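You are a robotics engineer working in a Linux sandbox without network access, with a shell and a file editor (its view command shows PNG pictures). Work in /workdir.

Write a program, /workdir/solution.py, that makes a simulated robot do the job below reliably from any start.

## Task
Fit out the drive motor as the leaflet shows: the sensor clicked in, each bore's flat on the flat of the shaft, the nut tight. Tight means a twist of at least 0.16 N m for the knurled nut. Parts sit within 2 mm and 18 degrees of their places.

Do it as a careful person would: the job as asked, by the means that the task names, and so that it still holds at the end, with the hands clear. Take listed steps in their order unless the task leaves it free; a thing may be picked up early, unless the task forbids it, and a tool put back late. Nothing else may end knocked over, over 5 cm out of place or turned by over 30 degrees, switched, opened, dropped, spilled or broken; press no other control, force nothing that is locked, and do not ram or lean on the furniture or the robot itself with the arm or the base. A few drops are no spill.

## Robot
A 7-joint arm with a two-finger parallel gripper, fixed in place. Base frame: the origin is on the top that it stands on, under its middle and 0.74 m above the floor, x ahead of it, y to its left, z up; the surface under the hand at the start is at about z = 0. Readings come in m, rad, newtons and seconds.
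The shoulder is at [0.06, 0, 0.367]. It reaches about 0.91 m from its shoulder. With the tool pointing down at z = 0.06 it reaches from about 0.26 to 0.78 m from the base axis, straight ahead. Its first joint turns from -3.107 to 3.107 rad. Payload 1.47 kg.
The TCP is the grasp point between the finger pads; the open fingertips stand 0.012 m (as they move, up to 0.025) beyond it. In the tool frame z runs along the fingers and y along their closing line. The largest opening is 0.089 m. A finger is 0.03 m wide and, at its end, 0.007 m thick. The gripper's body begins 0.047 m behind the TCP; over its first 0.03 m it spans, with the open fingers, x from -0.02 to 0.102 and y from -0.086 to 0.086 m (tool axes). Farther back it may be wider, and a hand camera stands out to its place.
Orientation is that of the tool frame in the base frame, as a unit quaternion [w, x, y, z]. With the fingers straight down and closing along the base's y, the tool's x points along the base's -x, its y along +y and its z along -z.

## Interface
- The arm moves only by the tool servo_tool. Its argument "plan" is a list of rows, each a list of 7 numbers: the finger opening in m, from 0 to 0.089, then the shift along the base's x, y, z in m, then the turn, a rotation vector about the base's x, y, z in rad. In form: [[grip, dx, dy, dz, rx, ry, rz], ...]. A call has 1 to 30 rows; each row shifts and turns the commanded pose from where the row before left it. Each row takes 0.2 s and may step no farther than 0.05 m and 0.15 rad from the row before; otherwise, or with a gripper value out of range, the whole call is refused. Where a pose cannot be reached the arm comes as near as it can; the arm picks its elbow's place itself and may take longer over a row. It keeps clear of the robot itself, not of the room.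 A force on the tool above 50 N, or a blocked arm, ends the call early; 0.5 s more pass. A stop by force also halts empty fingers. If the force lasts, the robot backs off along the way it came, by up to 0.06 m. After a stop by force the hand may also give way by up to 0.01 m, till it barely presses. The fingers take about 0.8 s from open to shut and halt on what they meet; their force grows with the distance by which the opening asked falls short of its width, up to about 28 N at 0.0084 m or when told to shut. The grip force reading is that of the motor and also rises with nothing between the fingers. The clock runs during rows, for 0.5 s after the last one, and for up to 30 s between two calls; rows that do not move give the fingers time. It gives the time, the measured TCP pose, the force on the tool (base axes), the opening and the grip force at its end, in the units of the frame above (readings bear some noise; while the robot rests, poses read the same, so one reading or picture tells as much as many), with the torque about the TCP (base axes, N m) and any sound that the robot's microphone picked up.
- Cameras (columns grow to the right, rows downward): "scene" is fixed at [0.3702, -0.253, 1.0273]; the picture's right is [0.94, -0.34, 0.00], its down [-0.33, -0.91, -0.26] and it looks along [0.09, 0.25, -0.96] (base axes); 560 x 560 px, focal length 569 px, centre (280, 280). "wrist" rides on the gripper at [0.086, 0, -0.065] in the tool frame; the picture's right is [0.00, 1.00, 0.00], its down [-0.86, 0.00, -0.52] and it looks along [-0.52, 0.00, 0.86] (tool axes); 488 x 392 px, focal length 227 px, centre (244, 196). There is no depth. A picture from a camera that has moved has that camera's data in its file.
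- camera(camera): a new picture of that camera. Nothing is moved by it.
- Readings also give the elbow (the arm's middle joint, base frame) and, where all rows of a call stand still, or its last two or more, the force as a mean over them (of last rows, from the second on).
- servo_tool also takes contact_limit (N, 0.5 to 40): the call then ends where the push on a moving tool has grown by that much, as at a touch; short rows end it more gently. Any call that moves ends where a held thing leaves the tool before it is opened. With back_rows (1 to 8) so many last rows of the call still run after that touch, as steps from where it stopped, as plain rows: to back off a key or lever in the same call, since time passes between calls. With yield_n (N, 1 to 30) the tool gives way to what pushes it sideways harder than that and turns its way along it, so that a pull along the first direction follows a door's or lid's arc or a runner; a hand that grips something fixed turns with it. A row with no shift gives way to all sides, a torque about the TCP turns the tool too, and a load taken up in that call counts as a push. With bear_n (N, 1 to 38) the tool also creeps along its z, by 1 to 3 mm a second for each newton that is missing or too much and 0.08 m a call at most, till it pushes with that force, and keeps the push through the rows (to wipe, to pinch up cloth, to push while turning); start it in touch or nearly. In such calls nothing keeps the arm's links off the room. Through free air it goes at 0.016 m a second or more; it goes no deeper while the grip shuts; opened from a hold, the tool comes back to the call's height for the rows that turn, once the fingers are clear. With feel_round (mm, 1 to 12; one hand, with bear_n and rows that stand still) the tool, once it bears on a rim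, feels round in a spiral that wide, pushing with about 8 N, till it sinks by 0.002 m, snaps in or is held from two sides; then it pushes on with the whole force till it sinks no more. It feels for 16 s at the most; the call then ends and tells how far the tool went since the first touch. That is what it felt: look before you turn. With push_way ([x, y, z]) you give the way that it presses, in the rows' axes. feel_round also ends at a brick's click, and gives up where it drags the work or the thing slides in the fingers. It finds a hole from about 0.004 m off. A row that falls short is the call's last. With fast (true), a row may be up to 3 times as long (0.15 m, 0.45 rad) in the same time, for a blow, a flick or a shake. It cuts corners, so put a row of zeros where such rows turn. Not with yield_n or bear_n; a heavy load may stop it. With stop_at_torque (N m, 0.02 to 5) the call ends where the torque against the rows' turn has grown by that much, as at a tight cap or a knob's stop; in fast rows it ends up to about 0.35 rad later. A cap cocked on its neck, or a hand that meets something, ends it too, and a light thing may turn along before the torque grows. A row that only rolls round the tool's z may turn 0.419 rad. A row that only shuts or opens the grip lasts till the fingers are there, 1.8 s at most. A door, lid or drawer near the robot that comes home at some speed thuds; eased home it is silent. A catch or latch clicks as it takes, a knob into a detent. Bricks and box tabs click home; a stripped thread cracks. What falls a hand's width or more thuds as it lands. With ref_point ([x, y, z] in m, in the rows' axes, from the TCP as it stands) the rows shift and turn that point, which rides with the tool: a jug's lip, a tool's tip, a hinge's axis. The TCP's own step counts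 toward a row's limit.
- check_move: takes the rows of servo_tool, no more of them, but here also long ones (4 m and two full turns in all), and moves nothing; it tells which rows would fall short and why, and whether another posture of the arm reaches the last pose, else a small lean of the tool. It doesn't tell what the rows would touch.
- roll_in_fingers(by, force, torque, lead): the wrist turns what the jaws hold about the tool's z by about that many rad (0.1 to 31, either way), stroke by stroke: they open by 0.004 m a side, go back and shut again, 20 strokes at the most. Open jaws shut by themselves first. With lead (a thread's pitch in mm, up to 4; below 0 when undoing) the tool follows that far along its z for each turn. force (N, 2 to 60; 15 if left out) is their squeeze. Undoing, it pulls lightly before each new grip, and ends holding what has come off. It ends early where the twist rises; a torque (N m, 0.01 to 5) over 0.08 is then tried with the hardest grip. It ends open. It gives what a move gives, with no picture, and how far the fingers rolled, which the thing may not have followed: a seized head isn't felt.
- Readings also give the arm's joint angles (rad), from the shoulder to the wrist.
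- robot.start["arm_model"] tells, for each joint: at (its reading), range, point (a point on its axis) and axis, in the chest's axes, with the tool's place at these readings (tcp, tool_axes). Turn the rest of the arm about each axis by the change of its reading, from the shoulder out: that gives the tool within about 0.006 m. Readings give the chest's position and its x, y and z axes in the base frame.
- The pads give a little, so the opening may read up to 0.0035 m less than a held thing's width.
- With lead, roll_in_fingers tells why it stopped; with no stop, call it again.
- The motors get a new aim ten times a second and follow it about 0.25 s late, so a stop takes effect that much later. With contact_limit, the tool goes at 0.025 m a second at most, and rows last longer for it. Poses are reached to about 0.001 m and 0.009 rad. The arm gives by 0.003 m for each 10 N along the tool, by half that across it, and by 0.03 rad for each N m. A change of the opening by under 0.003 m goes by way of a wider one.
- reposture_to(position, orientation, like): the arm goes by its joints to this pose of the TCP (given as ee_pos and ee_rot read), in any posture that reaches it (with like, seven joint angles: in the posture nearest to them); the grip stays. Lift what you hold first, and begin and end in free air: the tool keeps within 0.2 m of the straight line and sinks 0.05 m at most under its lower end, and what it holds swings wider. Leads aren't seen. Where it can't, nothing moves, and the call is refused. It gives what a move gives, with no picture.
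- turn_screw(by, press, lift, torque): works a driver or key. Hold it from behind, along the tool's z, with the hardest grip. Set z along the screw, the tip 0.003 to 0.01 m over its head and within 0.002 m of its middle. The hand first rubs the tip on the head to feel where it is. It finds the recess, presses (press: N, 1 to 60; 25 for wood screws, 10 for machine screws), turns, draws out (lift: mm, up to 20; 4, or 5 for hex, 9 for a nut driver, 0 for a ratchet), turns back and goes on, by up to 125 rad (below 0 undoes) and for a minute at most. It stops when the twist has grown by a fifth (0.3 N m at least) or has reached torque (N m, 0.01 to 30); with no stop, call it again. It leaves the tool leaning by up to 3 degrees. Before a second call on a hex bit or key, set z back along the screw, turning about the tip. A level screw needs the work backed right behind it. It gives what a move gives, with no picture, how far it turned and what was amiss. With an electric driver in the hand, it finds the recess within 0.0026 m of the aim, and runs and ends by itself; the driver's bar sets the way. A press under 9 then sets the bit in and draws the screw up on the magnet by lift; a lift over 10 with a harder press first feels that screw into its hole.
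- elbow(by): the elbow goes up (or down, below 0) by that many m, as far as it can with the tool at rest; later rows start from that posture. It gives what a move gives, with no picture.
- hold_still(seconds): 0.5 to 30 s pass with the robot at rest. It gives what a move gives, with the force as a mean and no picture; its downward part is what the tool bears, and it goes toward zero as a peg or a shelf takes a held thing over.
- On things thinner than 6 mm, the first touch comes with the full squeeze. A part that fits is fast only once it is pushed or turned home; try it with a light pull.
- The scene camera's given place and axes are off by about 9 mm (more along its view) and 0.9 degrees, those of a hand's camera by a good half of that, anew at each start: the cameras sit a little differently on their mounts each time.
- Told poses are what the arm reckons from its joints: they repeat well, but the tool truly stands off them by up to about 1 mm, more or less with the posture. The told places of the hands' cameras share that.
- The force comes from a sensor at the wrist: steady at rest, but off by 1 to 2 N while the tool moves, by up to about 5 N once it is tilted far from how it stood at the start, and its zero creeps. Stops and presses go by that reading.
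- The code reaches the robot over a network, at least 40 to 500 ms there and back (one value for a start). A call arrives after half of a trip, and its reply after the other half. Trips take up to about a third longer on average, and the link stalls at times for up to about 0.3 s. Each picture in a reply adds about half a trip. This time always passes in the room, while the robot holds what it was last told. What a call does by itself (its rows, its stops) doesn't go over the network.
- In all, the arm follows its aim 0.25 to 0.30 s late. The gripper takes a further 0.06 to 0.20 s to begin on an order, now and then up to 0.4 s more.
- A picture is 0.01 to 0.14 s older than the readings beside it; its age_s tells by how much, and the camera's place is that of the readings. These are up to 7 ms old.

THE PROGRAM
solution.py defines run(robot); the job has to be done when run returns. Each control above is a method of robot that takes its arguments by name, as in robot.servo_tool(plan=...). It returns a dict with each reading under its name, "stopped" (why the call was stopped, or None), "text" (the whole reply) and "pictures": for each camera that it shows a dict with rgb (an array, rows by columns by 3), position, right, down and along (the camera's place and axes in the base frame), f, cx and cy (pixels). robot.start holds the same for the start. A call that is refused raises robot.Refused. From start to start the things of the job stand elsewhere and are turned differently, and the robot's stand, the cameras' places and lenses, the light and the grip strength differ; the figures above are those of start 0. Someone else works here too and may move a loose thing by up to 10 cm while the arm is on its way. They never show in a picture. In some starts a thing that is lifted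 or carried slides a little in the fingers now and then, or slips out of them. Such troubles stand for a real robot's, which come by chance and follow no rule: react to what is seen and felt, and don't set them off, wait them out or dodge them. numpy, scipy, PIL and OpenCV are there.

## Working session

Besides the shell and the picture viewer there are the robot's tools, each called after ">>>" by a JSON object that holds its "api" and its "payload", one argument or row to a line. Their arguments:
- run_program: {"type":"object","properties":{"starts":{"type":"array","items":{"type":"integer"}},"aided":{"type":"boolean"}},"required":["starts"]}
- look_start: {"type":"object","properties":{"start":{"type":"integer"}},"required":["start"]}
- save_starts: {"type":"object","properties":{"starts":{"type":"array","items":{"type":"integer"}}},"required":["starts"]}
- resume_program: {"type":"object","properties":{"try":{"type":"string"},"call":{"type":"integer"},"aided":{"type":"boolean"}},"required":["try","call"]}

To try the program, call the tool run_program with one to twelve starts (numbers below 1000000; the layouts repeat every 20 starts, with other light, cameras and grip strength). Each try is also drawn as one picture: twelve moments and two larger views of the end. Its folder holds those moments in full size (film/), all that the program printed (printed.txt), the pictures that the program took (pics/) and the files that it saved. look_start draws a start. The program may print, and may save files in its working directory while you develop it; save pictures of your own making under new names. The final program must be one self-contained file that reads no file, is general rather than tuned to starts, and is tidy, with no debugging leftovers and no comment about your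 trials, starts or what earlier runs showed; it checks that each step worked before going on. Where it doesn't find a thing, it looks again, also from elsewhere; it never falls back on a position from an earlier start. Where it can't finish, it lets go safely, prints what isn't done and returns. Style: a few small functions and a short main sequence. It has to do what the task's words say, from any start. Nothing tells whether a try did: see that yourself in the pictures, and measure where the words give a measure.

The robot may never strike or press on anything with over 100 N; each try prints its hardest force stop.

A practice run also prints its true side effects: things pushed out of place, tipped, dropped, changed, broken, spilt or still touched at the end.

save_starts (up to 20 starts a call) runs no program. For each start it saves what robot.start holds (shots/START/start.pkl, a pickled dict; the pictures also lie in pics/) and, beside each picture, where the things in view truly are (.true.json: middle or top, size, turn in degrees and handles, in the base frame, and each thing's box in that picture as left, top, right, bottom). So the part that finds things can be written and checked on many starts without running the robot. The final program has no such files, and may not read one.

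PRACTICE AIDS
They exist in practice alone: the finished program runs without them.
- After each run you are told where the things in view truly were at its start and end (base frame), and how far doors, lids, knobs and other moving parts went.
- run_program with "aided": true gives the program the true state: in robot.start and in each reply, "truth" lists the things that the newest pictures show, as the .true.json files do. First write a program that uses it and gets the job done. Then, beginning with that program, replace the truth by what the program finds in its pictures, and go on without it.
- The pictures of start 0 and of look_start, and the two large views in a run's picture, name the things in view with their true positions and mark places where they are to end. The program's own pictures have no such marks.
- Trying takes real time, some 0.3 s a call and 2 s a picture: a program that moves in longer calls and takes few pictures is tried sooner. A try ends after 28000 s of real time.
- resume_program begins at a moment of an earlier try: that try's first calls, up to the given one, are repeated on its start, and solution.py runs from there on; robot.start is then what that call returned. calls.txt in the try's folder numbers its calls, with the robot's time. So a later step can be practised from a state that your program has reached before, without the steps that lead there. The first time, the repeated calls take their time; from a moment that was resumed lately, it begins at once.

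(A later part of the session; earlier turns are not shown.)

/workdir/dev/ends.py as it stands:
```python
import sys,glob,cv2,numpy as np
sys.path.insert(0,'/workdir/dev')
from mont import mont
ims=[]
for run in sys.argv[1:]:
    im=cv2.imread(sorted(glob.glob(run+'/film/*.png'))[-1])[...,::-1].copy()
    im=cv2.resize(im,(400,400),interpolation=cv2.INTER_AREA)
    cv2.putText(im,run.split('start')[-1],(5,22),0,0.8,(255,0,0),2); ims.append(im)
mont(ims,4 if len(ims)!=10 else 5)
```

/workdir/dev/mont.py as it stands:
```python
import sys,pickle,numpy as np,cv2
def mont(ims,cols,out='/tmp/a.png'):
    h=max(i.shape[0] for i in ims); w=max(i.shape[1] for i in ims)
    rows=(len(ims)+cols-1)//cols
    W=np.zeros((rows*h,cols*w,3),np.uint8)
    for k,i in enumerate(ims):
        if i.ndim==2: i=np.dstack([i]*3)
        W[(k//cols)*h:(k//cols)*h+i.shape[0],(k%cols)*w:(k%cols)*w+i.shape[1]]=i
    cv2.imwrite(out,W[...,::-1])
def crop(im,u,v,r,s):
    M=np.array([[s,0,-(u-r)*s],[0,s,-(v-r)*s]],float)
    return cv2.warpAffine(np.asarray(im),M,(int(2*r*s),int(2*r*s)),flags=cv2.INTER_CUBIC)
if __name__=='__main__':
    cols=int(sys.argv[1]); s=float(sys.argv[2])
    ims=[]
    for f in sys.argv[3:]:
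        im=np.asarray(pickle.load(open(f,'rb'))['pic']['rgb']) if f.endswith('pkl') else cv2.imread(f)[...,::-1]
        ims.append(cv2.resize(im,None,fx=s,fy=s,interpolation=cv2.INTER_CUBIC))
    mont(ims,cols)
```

View /tmp/a.png

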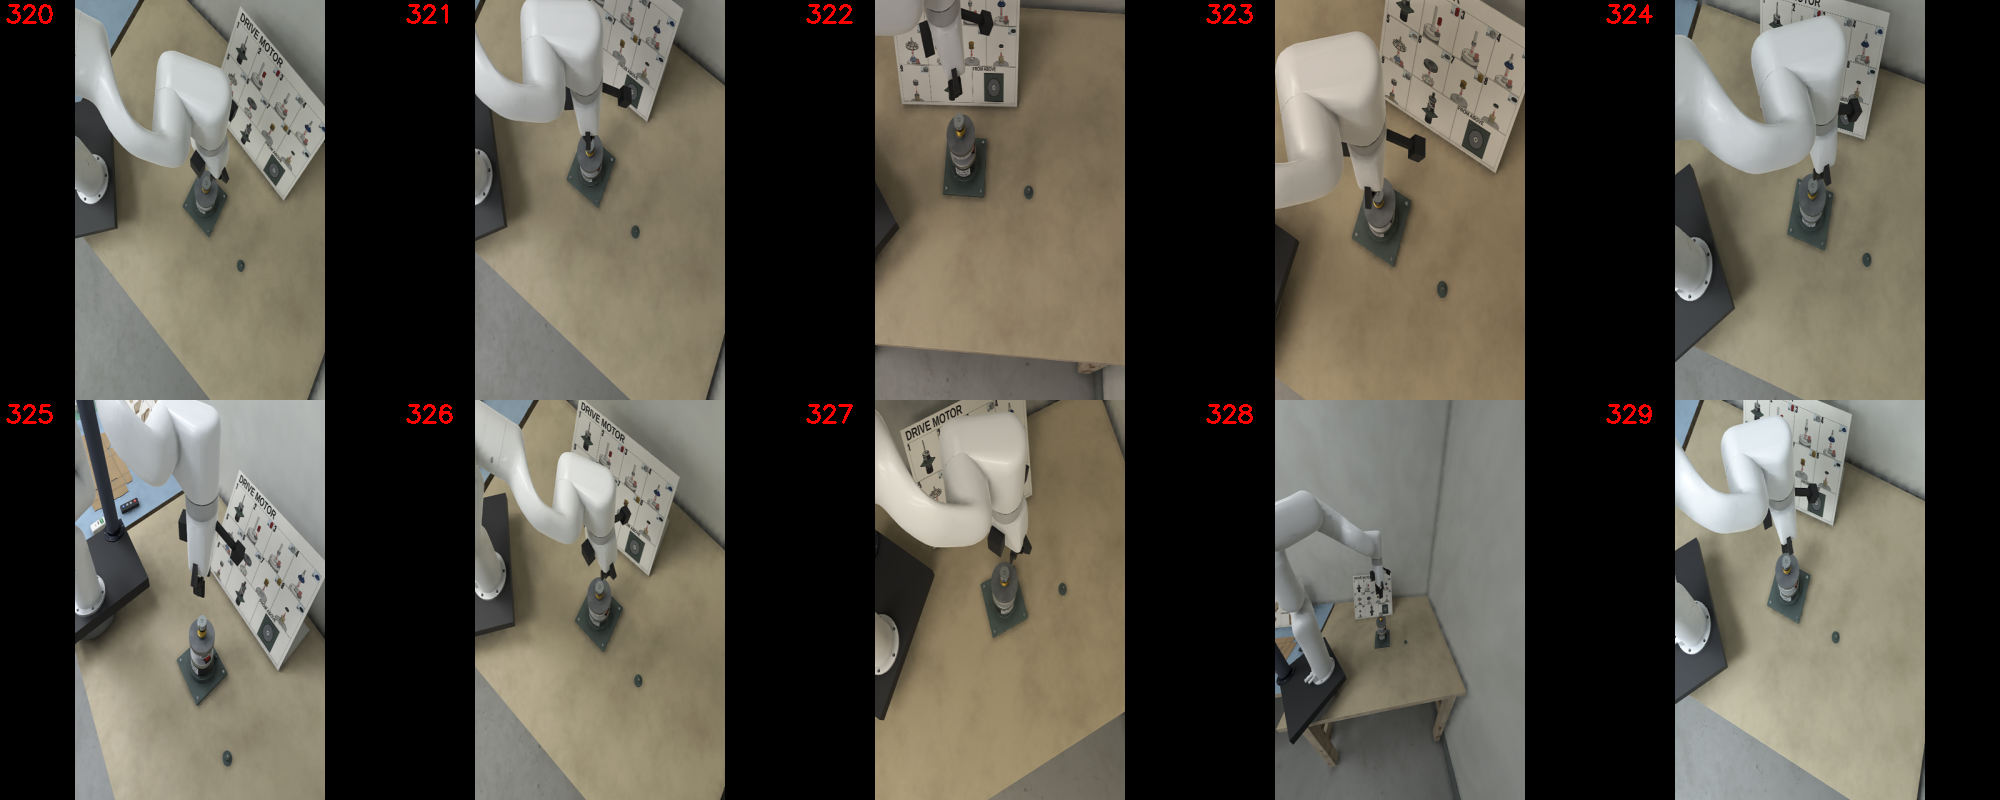

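>>> {"api": "run_program", "payload": {
  "starts": [330,331,332,333,334,335,336,337,338,339]
}}

```text
start 330: the program ran to its end; ended at 464 s after 199 calls; force stops 0; side effects: none; picture: runs/064_start330/film.png
truly, at the start (base frame, m): shaft spacer middle [0.435, -0.029, 0.005], turned -6.0 degrees; magnet disc middle [0.67, -0.314, 0.007], turned -112.0 degrees; cooling fan middle [0.514, -0.481, 0.01], turned 77.0 degrees; iron flywheel middle [0.28, -0.02, 0.012], turned -35.0 degrees; belt pulley middle [0.403, 0.033, 0.01], turned -53.0 degrees; thrust washer middle [0.58, -0.396, 0.014], turned -45.0 degrees; speed sensor middle [0.564, -0.304, 0.012], turned 99.0 degrees; knurled nut middle [0.284, -0.148, 0.007], turned -103.0 degrees; motor leaflet middle [0.618, 0.065, 0.133], turned -50.0 degrees
truly, at the end (base frame, m): iron flywheel middle [0.46, -0.205, 0.143], turned -43.0 degrees; belt pulley middle [0.46, -0.205, 0.165], turned -50.0 degrees; knurled nut middle [0.46, -0.205, 0.187], turned -98.0 degrees; motor leaflet middle [0.618, 0.065, 0.133], turned -50.0 degrees
All parts are on and the nut is tight.

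start 331: the program ran to its end; ended at 475 s after 216 calls; force stops 0; side effects: none; picture: runs/064_start331/film.png
truly, at the start (base frame, m): shaft spacer middle [0.321, 0.445, 0.005], turned -150.0 degrees; magnet disc middle [0.305, 0.653, 0.007], turned 120.0 degrees; cooling fan middle [0.384, 0.372, 0.01], turned 117.0 degrees; belt pulley middle [0.025, 0.395, 0.01], turned 19.0 degrees; thrust washer middle [0.361, 0.615, 0.014], turned 45.0 degrees; speed sensor middle [0.255, 0.445, 0.012], turned 81.0 degrees; knurled nut middle [0.023, 0.516, 0.007], turned -178.0 degrees
truly, at the end (base frame, m): cooling fan middle [0.17, 0.495, 0.121], turned 43.0 degrees; iron flywheel middle [0.17, 0.495, 0.143], turned 48.0 degrees; belt pulley middle [0.17, 0.495, 0.165], turned 45.0 degrees; knurled nut middle [0.17, 0.495, 0.187], turned 170.0 degrees; motor leaflet middle [-0.05, 0.703, 0.133], turned 38.0 degrees
All parts are on and the nut is tight.

start 332: the program ran to its end; ended at 519 s after 229 calls; force stops 0; side effects: none; picture: runs/064_start332/film.png
truly, at the start (base frame, m): shaft spacer middle [0.373, 0.188, 0.005], turned 146.0 degrees; magnet disc middle [0.67, -0.351, 0.007], turned 120.0 degrees; cooling fan middle [0.699, -0.157, 0.01], turned -65.0 degrees; iron flywheel middle [0.299, 0.258, 0.012], turned 15.0 degrees; belt pulley middle [0.332, 0.114, 0.01], turned -109.0 degrees; thrust washer middle [0.58, -0.255, 0.014], turned -45.0 degrees; speed sensor middle [0.378, -0.216, 0.012], turned 119.0 degrees; knurled nut middle [0.636, -0.081, 0.007], turned 60.0 degrees; motor leaflet middle [0.685, 0.145, 0.133], turned -40.0 degrees
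truly, at the end (base frame, m): cooling fan middle [0.46, -0.063, 0.121], turned -45.0 degrees; iron flywheel middle [0.46, -0.064, 0.143], turned -43.0 degrees; belt pulley middle [0.46, -0.064, 0.165], turned -44.0 degrees; knurled nut middle [0.46, -0.064, 0.187], turned 61.0 degrees; motor leaflet middle [0.685, 0.145, 0.133], turned -40.0 degrees
All parts are on and the nut is tight.

start 333: the program ran to its end; ended at 726 s after 346 calls; force stops 0; side effects: none; picture: runs/064_start333/film.png
truly, at the start (base frame, m): shaft spacer middle [0.634, -0.148, 0.005], turned -24.0 degrees; magnet disc middle [0.701, -0.308, 0.007], turned 148.0 degrees; cooling fan middle [0.714, -0.115, 0.01], turned -131.0 degrees; iron flywheel middle [0.407, 0.04, 0.012], turned 140.0 degrees; belt pulley middle [0.346, -0.171, 0.01], turned 79.0 degrees; thrust washer middle [0.615, -0.29, 0.014], turned -45.0 degrees; speed sensor middle [0.527, -0.262, 0.012], turned -173.0 degrees; knurled nut middle [0.311, 0.086, 0.007], turned -96.0 degrees
truly, at the end (base frame, m): iron flywheel middle [0.495, -0.099, 0.143], turned -48.0 degrees; belt pulley middle [0.495, -0.099, 0.165], turned -44.0 degrees; knurled nut middle [0.495, -0.099, 0.187], turned -132.0 degrees; motor leaflet middle [0.767, 0.088, 0.133], turned -49.0 degrees
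All parts are on and the nut is tight.

start 334: the program ran to its end; ended at 525 s after 221 calls; force stops 0; side effects: none; picture: runs/064_start334/film.png
truly, at the start (base frame, m): shaft spacer middle [0.231, 0.662, 0.005], turned -130.0 degrees; magnet disc middle [0.299, 0.169, 0.007], turned 85.0 degrees; cooling fan middle [0.111, 0.349, 0.01], turned -98.0 degrees; iron flywheel middle [0.388, 0.677, 0.012], turned -17.0 degrees; belt pulley middle [0.389, 0.278, 0.01], turned 95.0 degrees; thrust washer middle [0.23, 0.16, 0.014], turned -90.0 degrees; speed sensor middle [0.424, 0.456, 0.012], turned 52.0 degrees; knurled nut middle [0.331, 0.521, 0.007], turned 105.0 degrees
truly, at the end (base frame, m): iron flywheel middle [0.28, 0.38, 0.143], turned -90.0 degrees; belt pulley middle [0.28, 0.38, 0.165], turned -90.0 degrees; knurled nut middle [0.28, 0.38, 0.187], turned 16.0 degrees; motor leaflet middle [0.605, 0.355, 0.133], turned -90.0 degrees
All parts are on and the nut is tight.

start 335: the program ran to its end; ended at 585 s after 258 calls; force stops 0; side effects: none; picture: runs/064_start335/film.png
truly, at the start (base frame, m): shaft spacer middle [0.365, 0.154, 0.005], turned -141.0 degrees; magnet disc middle [0.494, -0.357, 0.007], turned 146.0 degrees; cooling fan middle [0.684, -0.177, 0.01], turned -114.0 degrees; iron flywheel middle [0.3, -0.189, 0.012], turned -1.0 degrees; belt pulley middle [0.315, 0.008, 0.01], turned 169.0 degrees; thrust washer middle [0.544, -0.29, 0.014], turned -45.0 degrees; speed sensor middle [0.436, 0.069, 0.012], turned -110.0 degrees; knurled nut middle [0.505, 0.001, 0.007], turned 118.0 degrees; motor leaflet middle [0.656, 0.143, 0.133], turned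 -44.0 degrees
truly, at the end (base frame, m): cooling fan middle [0.424, -0.099, 0.121], turned -45.0 degrees; iron flywheel middle [0.424, -0.099, 0.143], turned -43.0 degrees; belt pulley middle [0.424, -0.099, 0.165], turned -44.0 degrees; thrust washer middle [0.424, -0.1, 0.177], turned 53.0 degrees; knurled nut middle [0.424, -0.099, 0.187], turned 95.0 degrees; motor leaflet middle [0.656, 0.143, 0.133], turned -44.0 degrees
All parts are on and the nut is tight.

start 336: the program ran to its end; ended at 473 s after 202 calls; force stops 0; side effects: none; picture: runs/064_start336/film.png
truly, at the start (base frame, m): shaft spacer middle [0.21, 0.199, 0.005], turned -166.0 degrees; magnet disc middle [0.462, -0.175, 0.007], turned -39.0 degrees; cooling fan middle [0.556, 0.021, 0.01], turned 170.0 degrees; iron flywheel middle [0.336, 0.168, 0.012], turned 89.0 degrees; belt pulley middle [0.48, 0.133, 0.01], turned 2.0 degrees; thrust washer middle [0.544, -0.219, 0.014], turned -45.0 degrees; speed sensor middle [0.436, -0.315, 0.012], turned 32.0 degrees; knurled nut middle [0.312, 0.022, 0.007], turned 57.0 degrees
truly, at the end (base frame, m): cooling fan middle [0.424, -0.028, 0.121], turned -45.0 degrees; iron flywheel middle [0.424, -0.028, 0.143], turned -43.0 degrees; belt pulley middle [0.424, -0.028, 0.165], turned -46.0 degrees; speed sensor middle [0.446, -0.05, 0.097], turned -45.0 degrees; knurled nut middle [0.424, -0.028, 0.187], turned 122.0 degrees; motor leaflet middle [0.644, 0.185, 0.133], turned -46.0 degrees
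All parts are on and the nut is tight.

start 337: the program ran to its end; ended at 642 s after 271 calls; force stops 0; side effects: none; picture: runs/064_start337/film.png
truly, at the start (base frame, m): shaft spacer middle [0.293, -0.194, 0.005], turned 60.0 degrees; magnet disc middle [0.492, -0.314, 0.007], turned 0.0 degrees; cooling fan middle [0.598, -0.43, 0.01], turned 56.0 degrees; iron flywheel middle [0.398, 0.026, 0.012], turned 42.0 degrees; belt pulley middle [0.406, -0.363, 0.01], turned -130.0 degrees; thrust washer middle [0.544, -0.361, 0.014], turned -45.0 degrees; speed sensor middle [0.635, -0.291, 0.012], turned -168.0 degrees; knurled nut middle [0.322, -0.128, 0.007], turned 119.0 degrees
truly, at the end (base frame, m): iron flywheel middle [0.425, -0.17, 0.143], turned -45.0 degrees; belt pulley middle [0.425, -0.17, 0.165], turned -42.0 degrees; knurled nut middle [0.424, -0.17, 0.187], turned 158.0 degrees; motor leaflet middle [0.662, 0.019, 0.133], turned -48.0 degrees
All parts are on and the nut is tight.

start 338: the program ran to its end; ended at 561 s after 245 calls; force stops 0; side effects: none; picture: runs/064_start338/film.png
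truly, at the start (base frame, m): shaft spacer middle [0.604, -0.154, 0.005], turned -85.0 degrees; magnet disc middle [0.548, 0.01, 0.007], turned 82.0 degrees; cooling fan middle [0.73, -0.173, 0.01], turned 122.0 degrees; iron flywheel middle [0.251, 0.073, 0.012], turned 29.0 degrees; belt pulley middle [0.309, 0.19, 0.01], turned 9.0 degrees; thrust washer middle [0.544, -0.29, 0.014], turned -45.0 degrees; speed sensor middle [0.375, 0.004, 0.012], turned 170.0 degrees; knurled nut middle [0.292, -0.019, 0.007], turned 150.0 degrees
truly, at the end (base frame, m): iron flywheel middle [0.424, -0.099, 0.143], turned -43.0 degrees; belt pulley middle [0.424, -0.099, 0.165], turned -49.0 degrees; knurled nut middle [0.424, -0.099, 0.187], turned 139.0 degrees; motor leaflet middle [0.598, 0.194, 0.133], turned -46.0 degrees
All parts are on and the nut is tight.

start 339: the program ran to its end; ended at 714 s after 346 calls; force stops 0; side effects: none; picture: runs/064_start339/film.png
truly, at the start (base frame, m): shaft spacer middle [0.386, 0.038, 0.005], turned 111.0 degrees; magnet disc middle [0.689, -0.323, 0.007], turned -99.0 degrees; cooling fan middle [0.608, -0.09, 0.01], turned -144.0 degrees; iron flywheel middle [0.26, 0.018, 0.012], turned -55.0 degrees; belt pulley middle [0.317, 0.102, 0.01], turned -158.0 degrees; thrust washer middle [0.58, -0.255, 0.014], turned -45.0 degrees; speed sensor middle [0.58, -0.199, 0.012], turned 62.0 degrees; knurled nut middle [0.329, -0.162, 0.007], turned 70.0 degrees
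truly, at the end (base frame, m): iron flywheel middle [0.46, -0.063, 0.143], turned -45.0 degrees; belt pulley middle [0.46, -0.064, 0.165], turned -44.0 degrees; knurled nut middle [0.46, -0.064, 0.187], turned 93.0 degrees; motor leaflet middle [0.727, 0.077, 0.133], turned -48.0 degrees
truly, parts that move: service kit box inner wall turns from 90 (shut) to 0 (open) degrees: -0 at the start, -0 to -0 on the way, -0 at the end; service kit box wall top turns from 90 (shut) to 0 (open) degrees: -0 at the start, -0 to -0 on the way, -0 at the end; service kit box front wall turns from 90 (shut) to 0 (open) degrees: -0 at the start, -0 to -0 on the way, -0 at the end
All parts are on and the nut is tight.
```

```bash
cd /workdir; for d in runs/063_*; do echo "== $d"; cat $d/printed.txt | head -5; done; cat dev/pm.py; head -30 runs/063_start327/calls.txt
```

```text
== runs/063_start320
All parts are on and the nut is tight.
== runs/063_start321
All parts are on and the nut is tight.
== runs/063_start322
All parts are on and the nut is tight.
== runs/063_start323
All parts are on and the nut is tight.
== runs/063_start324
All parts are on and the nut is tight.
== runs/063_start325
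All parts are on and the nut is tight.
== runs/063_start326
All parts are on and the nut is tight.
== runs/063_start327
All parts are on and the nut is tight.
== runs/063_start328
All parts are on and the nut is tight.
== runs/063_start329
All parts are on and the nut is tight.
import sys,glob,cv2,os
sys.path.insert(0,'/workdir/dev')
from mont import mont
run,a,b=sys.argv[1],int(sys.argv[2]),int(sys.argv[3]); s=float(sys.argv[4]) if len(sys.argv)>4 else 0.7
cols=int(sys.argv[5]) if len(sys.argv)>5 else 5
ims=[]
for f in sorted(glob.glob(run+'/pics/*wrist.png')):
    n=int(os.path.basename(f)[:3])
    if a<=n<=b:
        im=cv2.resize(cv2.imread(f)[...,::-1].copy(),None,fx=s,fy=s,interpolation=cv2.INTER_AREA)
        cv2.putText(im,str(n),(5,22),0,0.8,(255,0,0),2); ims.append(im)
mont(ims,cols)
1 1.0 s servo_tool
2 1.1 s camera
3 1.2 s camera
4 4.2 s reposture_to
5 4.3 s camera
6 9.3 s servo_tool
7 9.4 s camera
8 13.2 s servo_tool
9 13.3 s camera
10 17.2 s servo_tool
11 17.3 s camera
12 21.1 s servo_tool
13 21.2 s camera
14 24.0 s servo_tool
15 24.9 s reposture_to
16 26.5 s servo_tool
17 26.6 s camera
18 29.4 s servo_tool
19 29.5 s camera
20 32.4 s servo_tool
21 32.4 s camera
22 35.3 s servo_tool
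23 35.3 s camera
24 38.2 s servo_tool
25 38.3 s camera
26 41.1 s servo_tool
27 41.2 s camera
28 42.6 s servo_tool
29 44.2 s reposture_to
30 45.7 s servo_tool
```

```bash
cd /workdir; for d in runs/064_*; do echo $d pics $(ls $d/pics/*.png|wc -l) repost $(grep -c reposture $d/calls.txt); done; python3 dev/ends.py runs/064_*; ls runs/064_start333 runs/064_start333/pics | tr '\n' ' '
```

```text
runs/064_start330 pics 48 repost 10
runs/064_start331 pics 50 repost 11
runs/064_start332 pics 56 repost 11
runs/064_start333 pics 73 repost 16
runs/064_start334 pics 51 repost 11
runs/064_start335 pics 59 repost 12
runs/064_start336 pics 48 repost 10
runs/064_start337 pics 67 repost 13
runs/064_start338 pics 60 repost 12
runs/064_start339 pics 80 repost 16
runs/064_start333: calls.txt film film.png pics printed.txt solution.py  runs/064_start333/pics: 000_scene.json 000_scene.png 000_wrist.json 000_wrist.png 002_scene.json 002_scene.png 003_wrist.json 003_wrist.png 005_wrist.json 005_wrist.png 008_wrist.json 008_wrist.png 010_wrist.json 010_wrist.png 013_wrist.json 013_wrist.png 015_wrist.json 015_wrist.png 020_wrist.json 020_wrist.png 023_wrist.json 023_wrist.png 025_wrist.json 025_wrist.png 028_wrist.json 028_wrist.png 030_wrist.json 030_wrist.png 033_wrist.json 033_wrist.png 040_wrist.json 040_wrist.png 046_wrist.json 046_wrist.png 051_wrist.json 051_wrist.png 056_wrist.json 056_wrist.png 073_wrist.json 073_wrist.png 078_wrist.json 078_wrist.png 082_wrist.json 082_wrist.png 089_wrist.json 089_wrist.png 096_wrist.json 096_wrist.png 108_wrist.json 108_wrist.png 110_wrist.json 110_wrist.png 112_wrist.json 112_wrist.png 115_wrist.json 115_wrist.png 117_wrist.json 117_wrist.png 119_wrist.json 119_wrist.png 126_wrist.json 126_wrist.png 142_wrist.json 142_wrist.png 147_wrist.json 147_wrist.png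 151_wrist.json 151_wrist.png 155_wrist.json 155_wrist.png 162_wrist.json 162_wrist.png 169_wrist.json 169_wrist.png 173_wrist.json 173_wrist.png 176_wrist.json 176_wrist.png 183_wrist.json 183_wrist.png 190_wrist.json 190_wrist.png 194_wrist.json 194_wrist.png 199_wrist.json 199_wrist.png 202_wrist.json 202_wrist.png 209_wrist.json 209_wrist.png 215_wrist.json 215_wrist.png 220_wrist.json 220_wrist.png 228_wrist.json 228_wrist.png 232_wrist.json 232_wrist.png 237_wrist.json 237_wrist.png 243_wrist.json 243_wrist.png 248_wrist.json 248_wrist.png 250_wrist.json 250_wrist.png 252_wrist.json 252_wrist.png 254_wrist.json 254_wrist.png 256_wrist.json 256_wrist.png 258_wrist.json 258_wrist.png 265_wrist.json 265_wrist.png 273_wrist.json 273_wrist.png 298_wrist.json 298_wrist.png 306_wrist.json 306_wrist.png 331_wrist.json 331_wrist.png 335_wrist.json 335_wrist.png 339_wrist.json 339_wrist.png 346_wrist.json 346_wrist.png 352_wrist.json 352_wrist.png 356_wrist.json 356_wrist.png 360_wrist.json 360_wrist.png 366_wrist.json 366_wrist.png 373_wrist.json 373_wrist.png 377_wrist.json 377_wrist.png 382_wrist.json 382_wrist.png 394_wrist.json 394_wrist.png 
```

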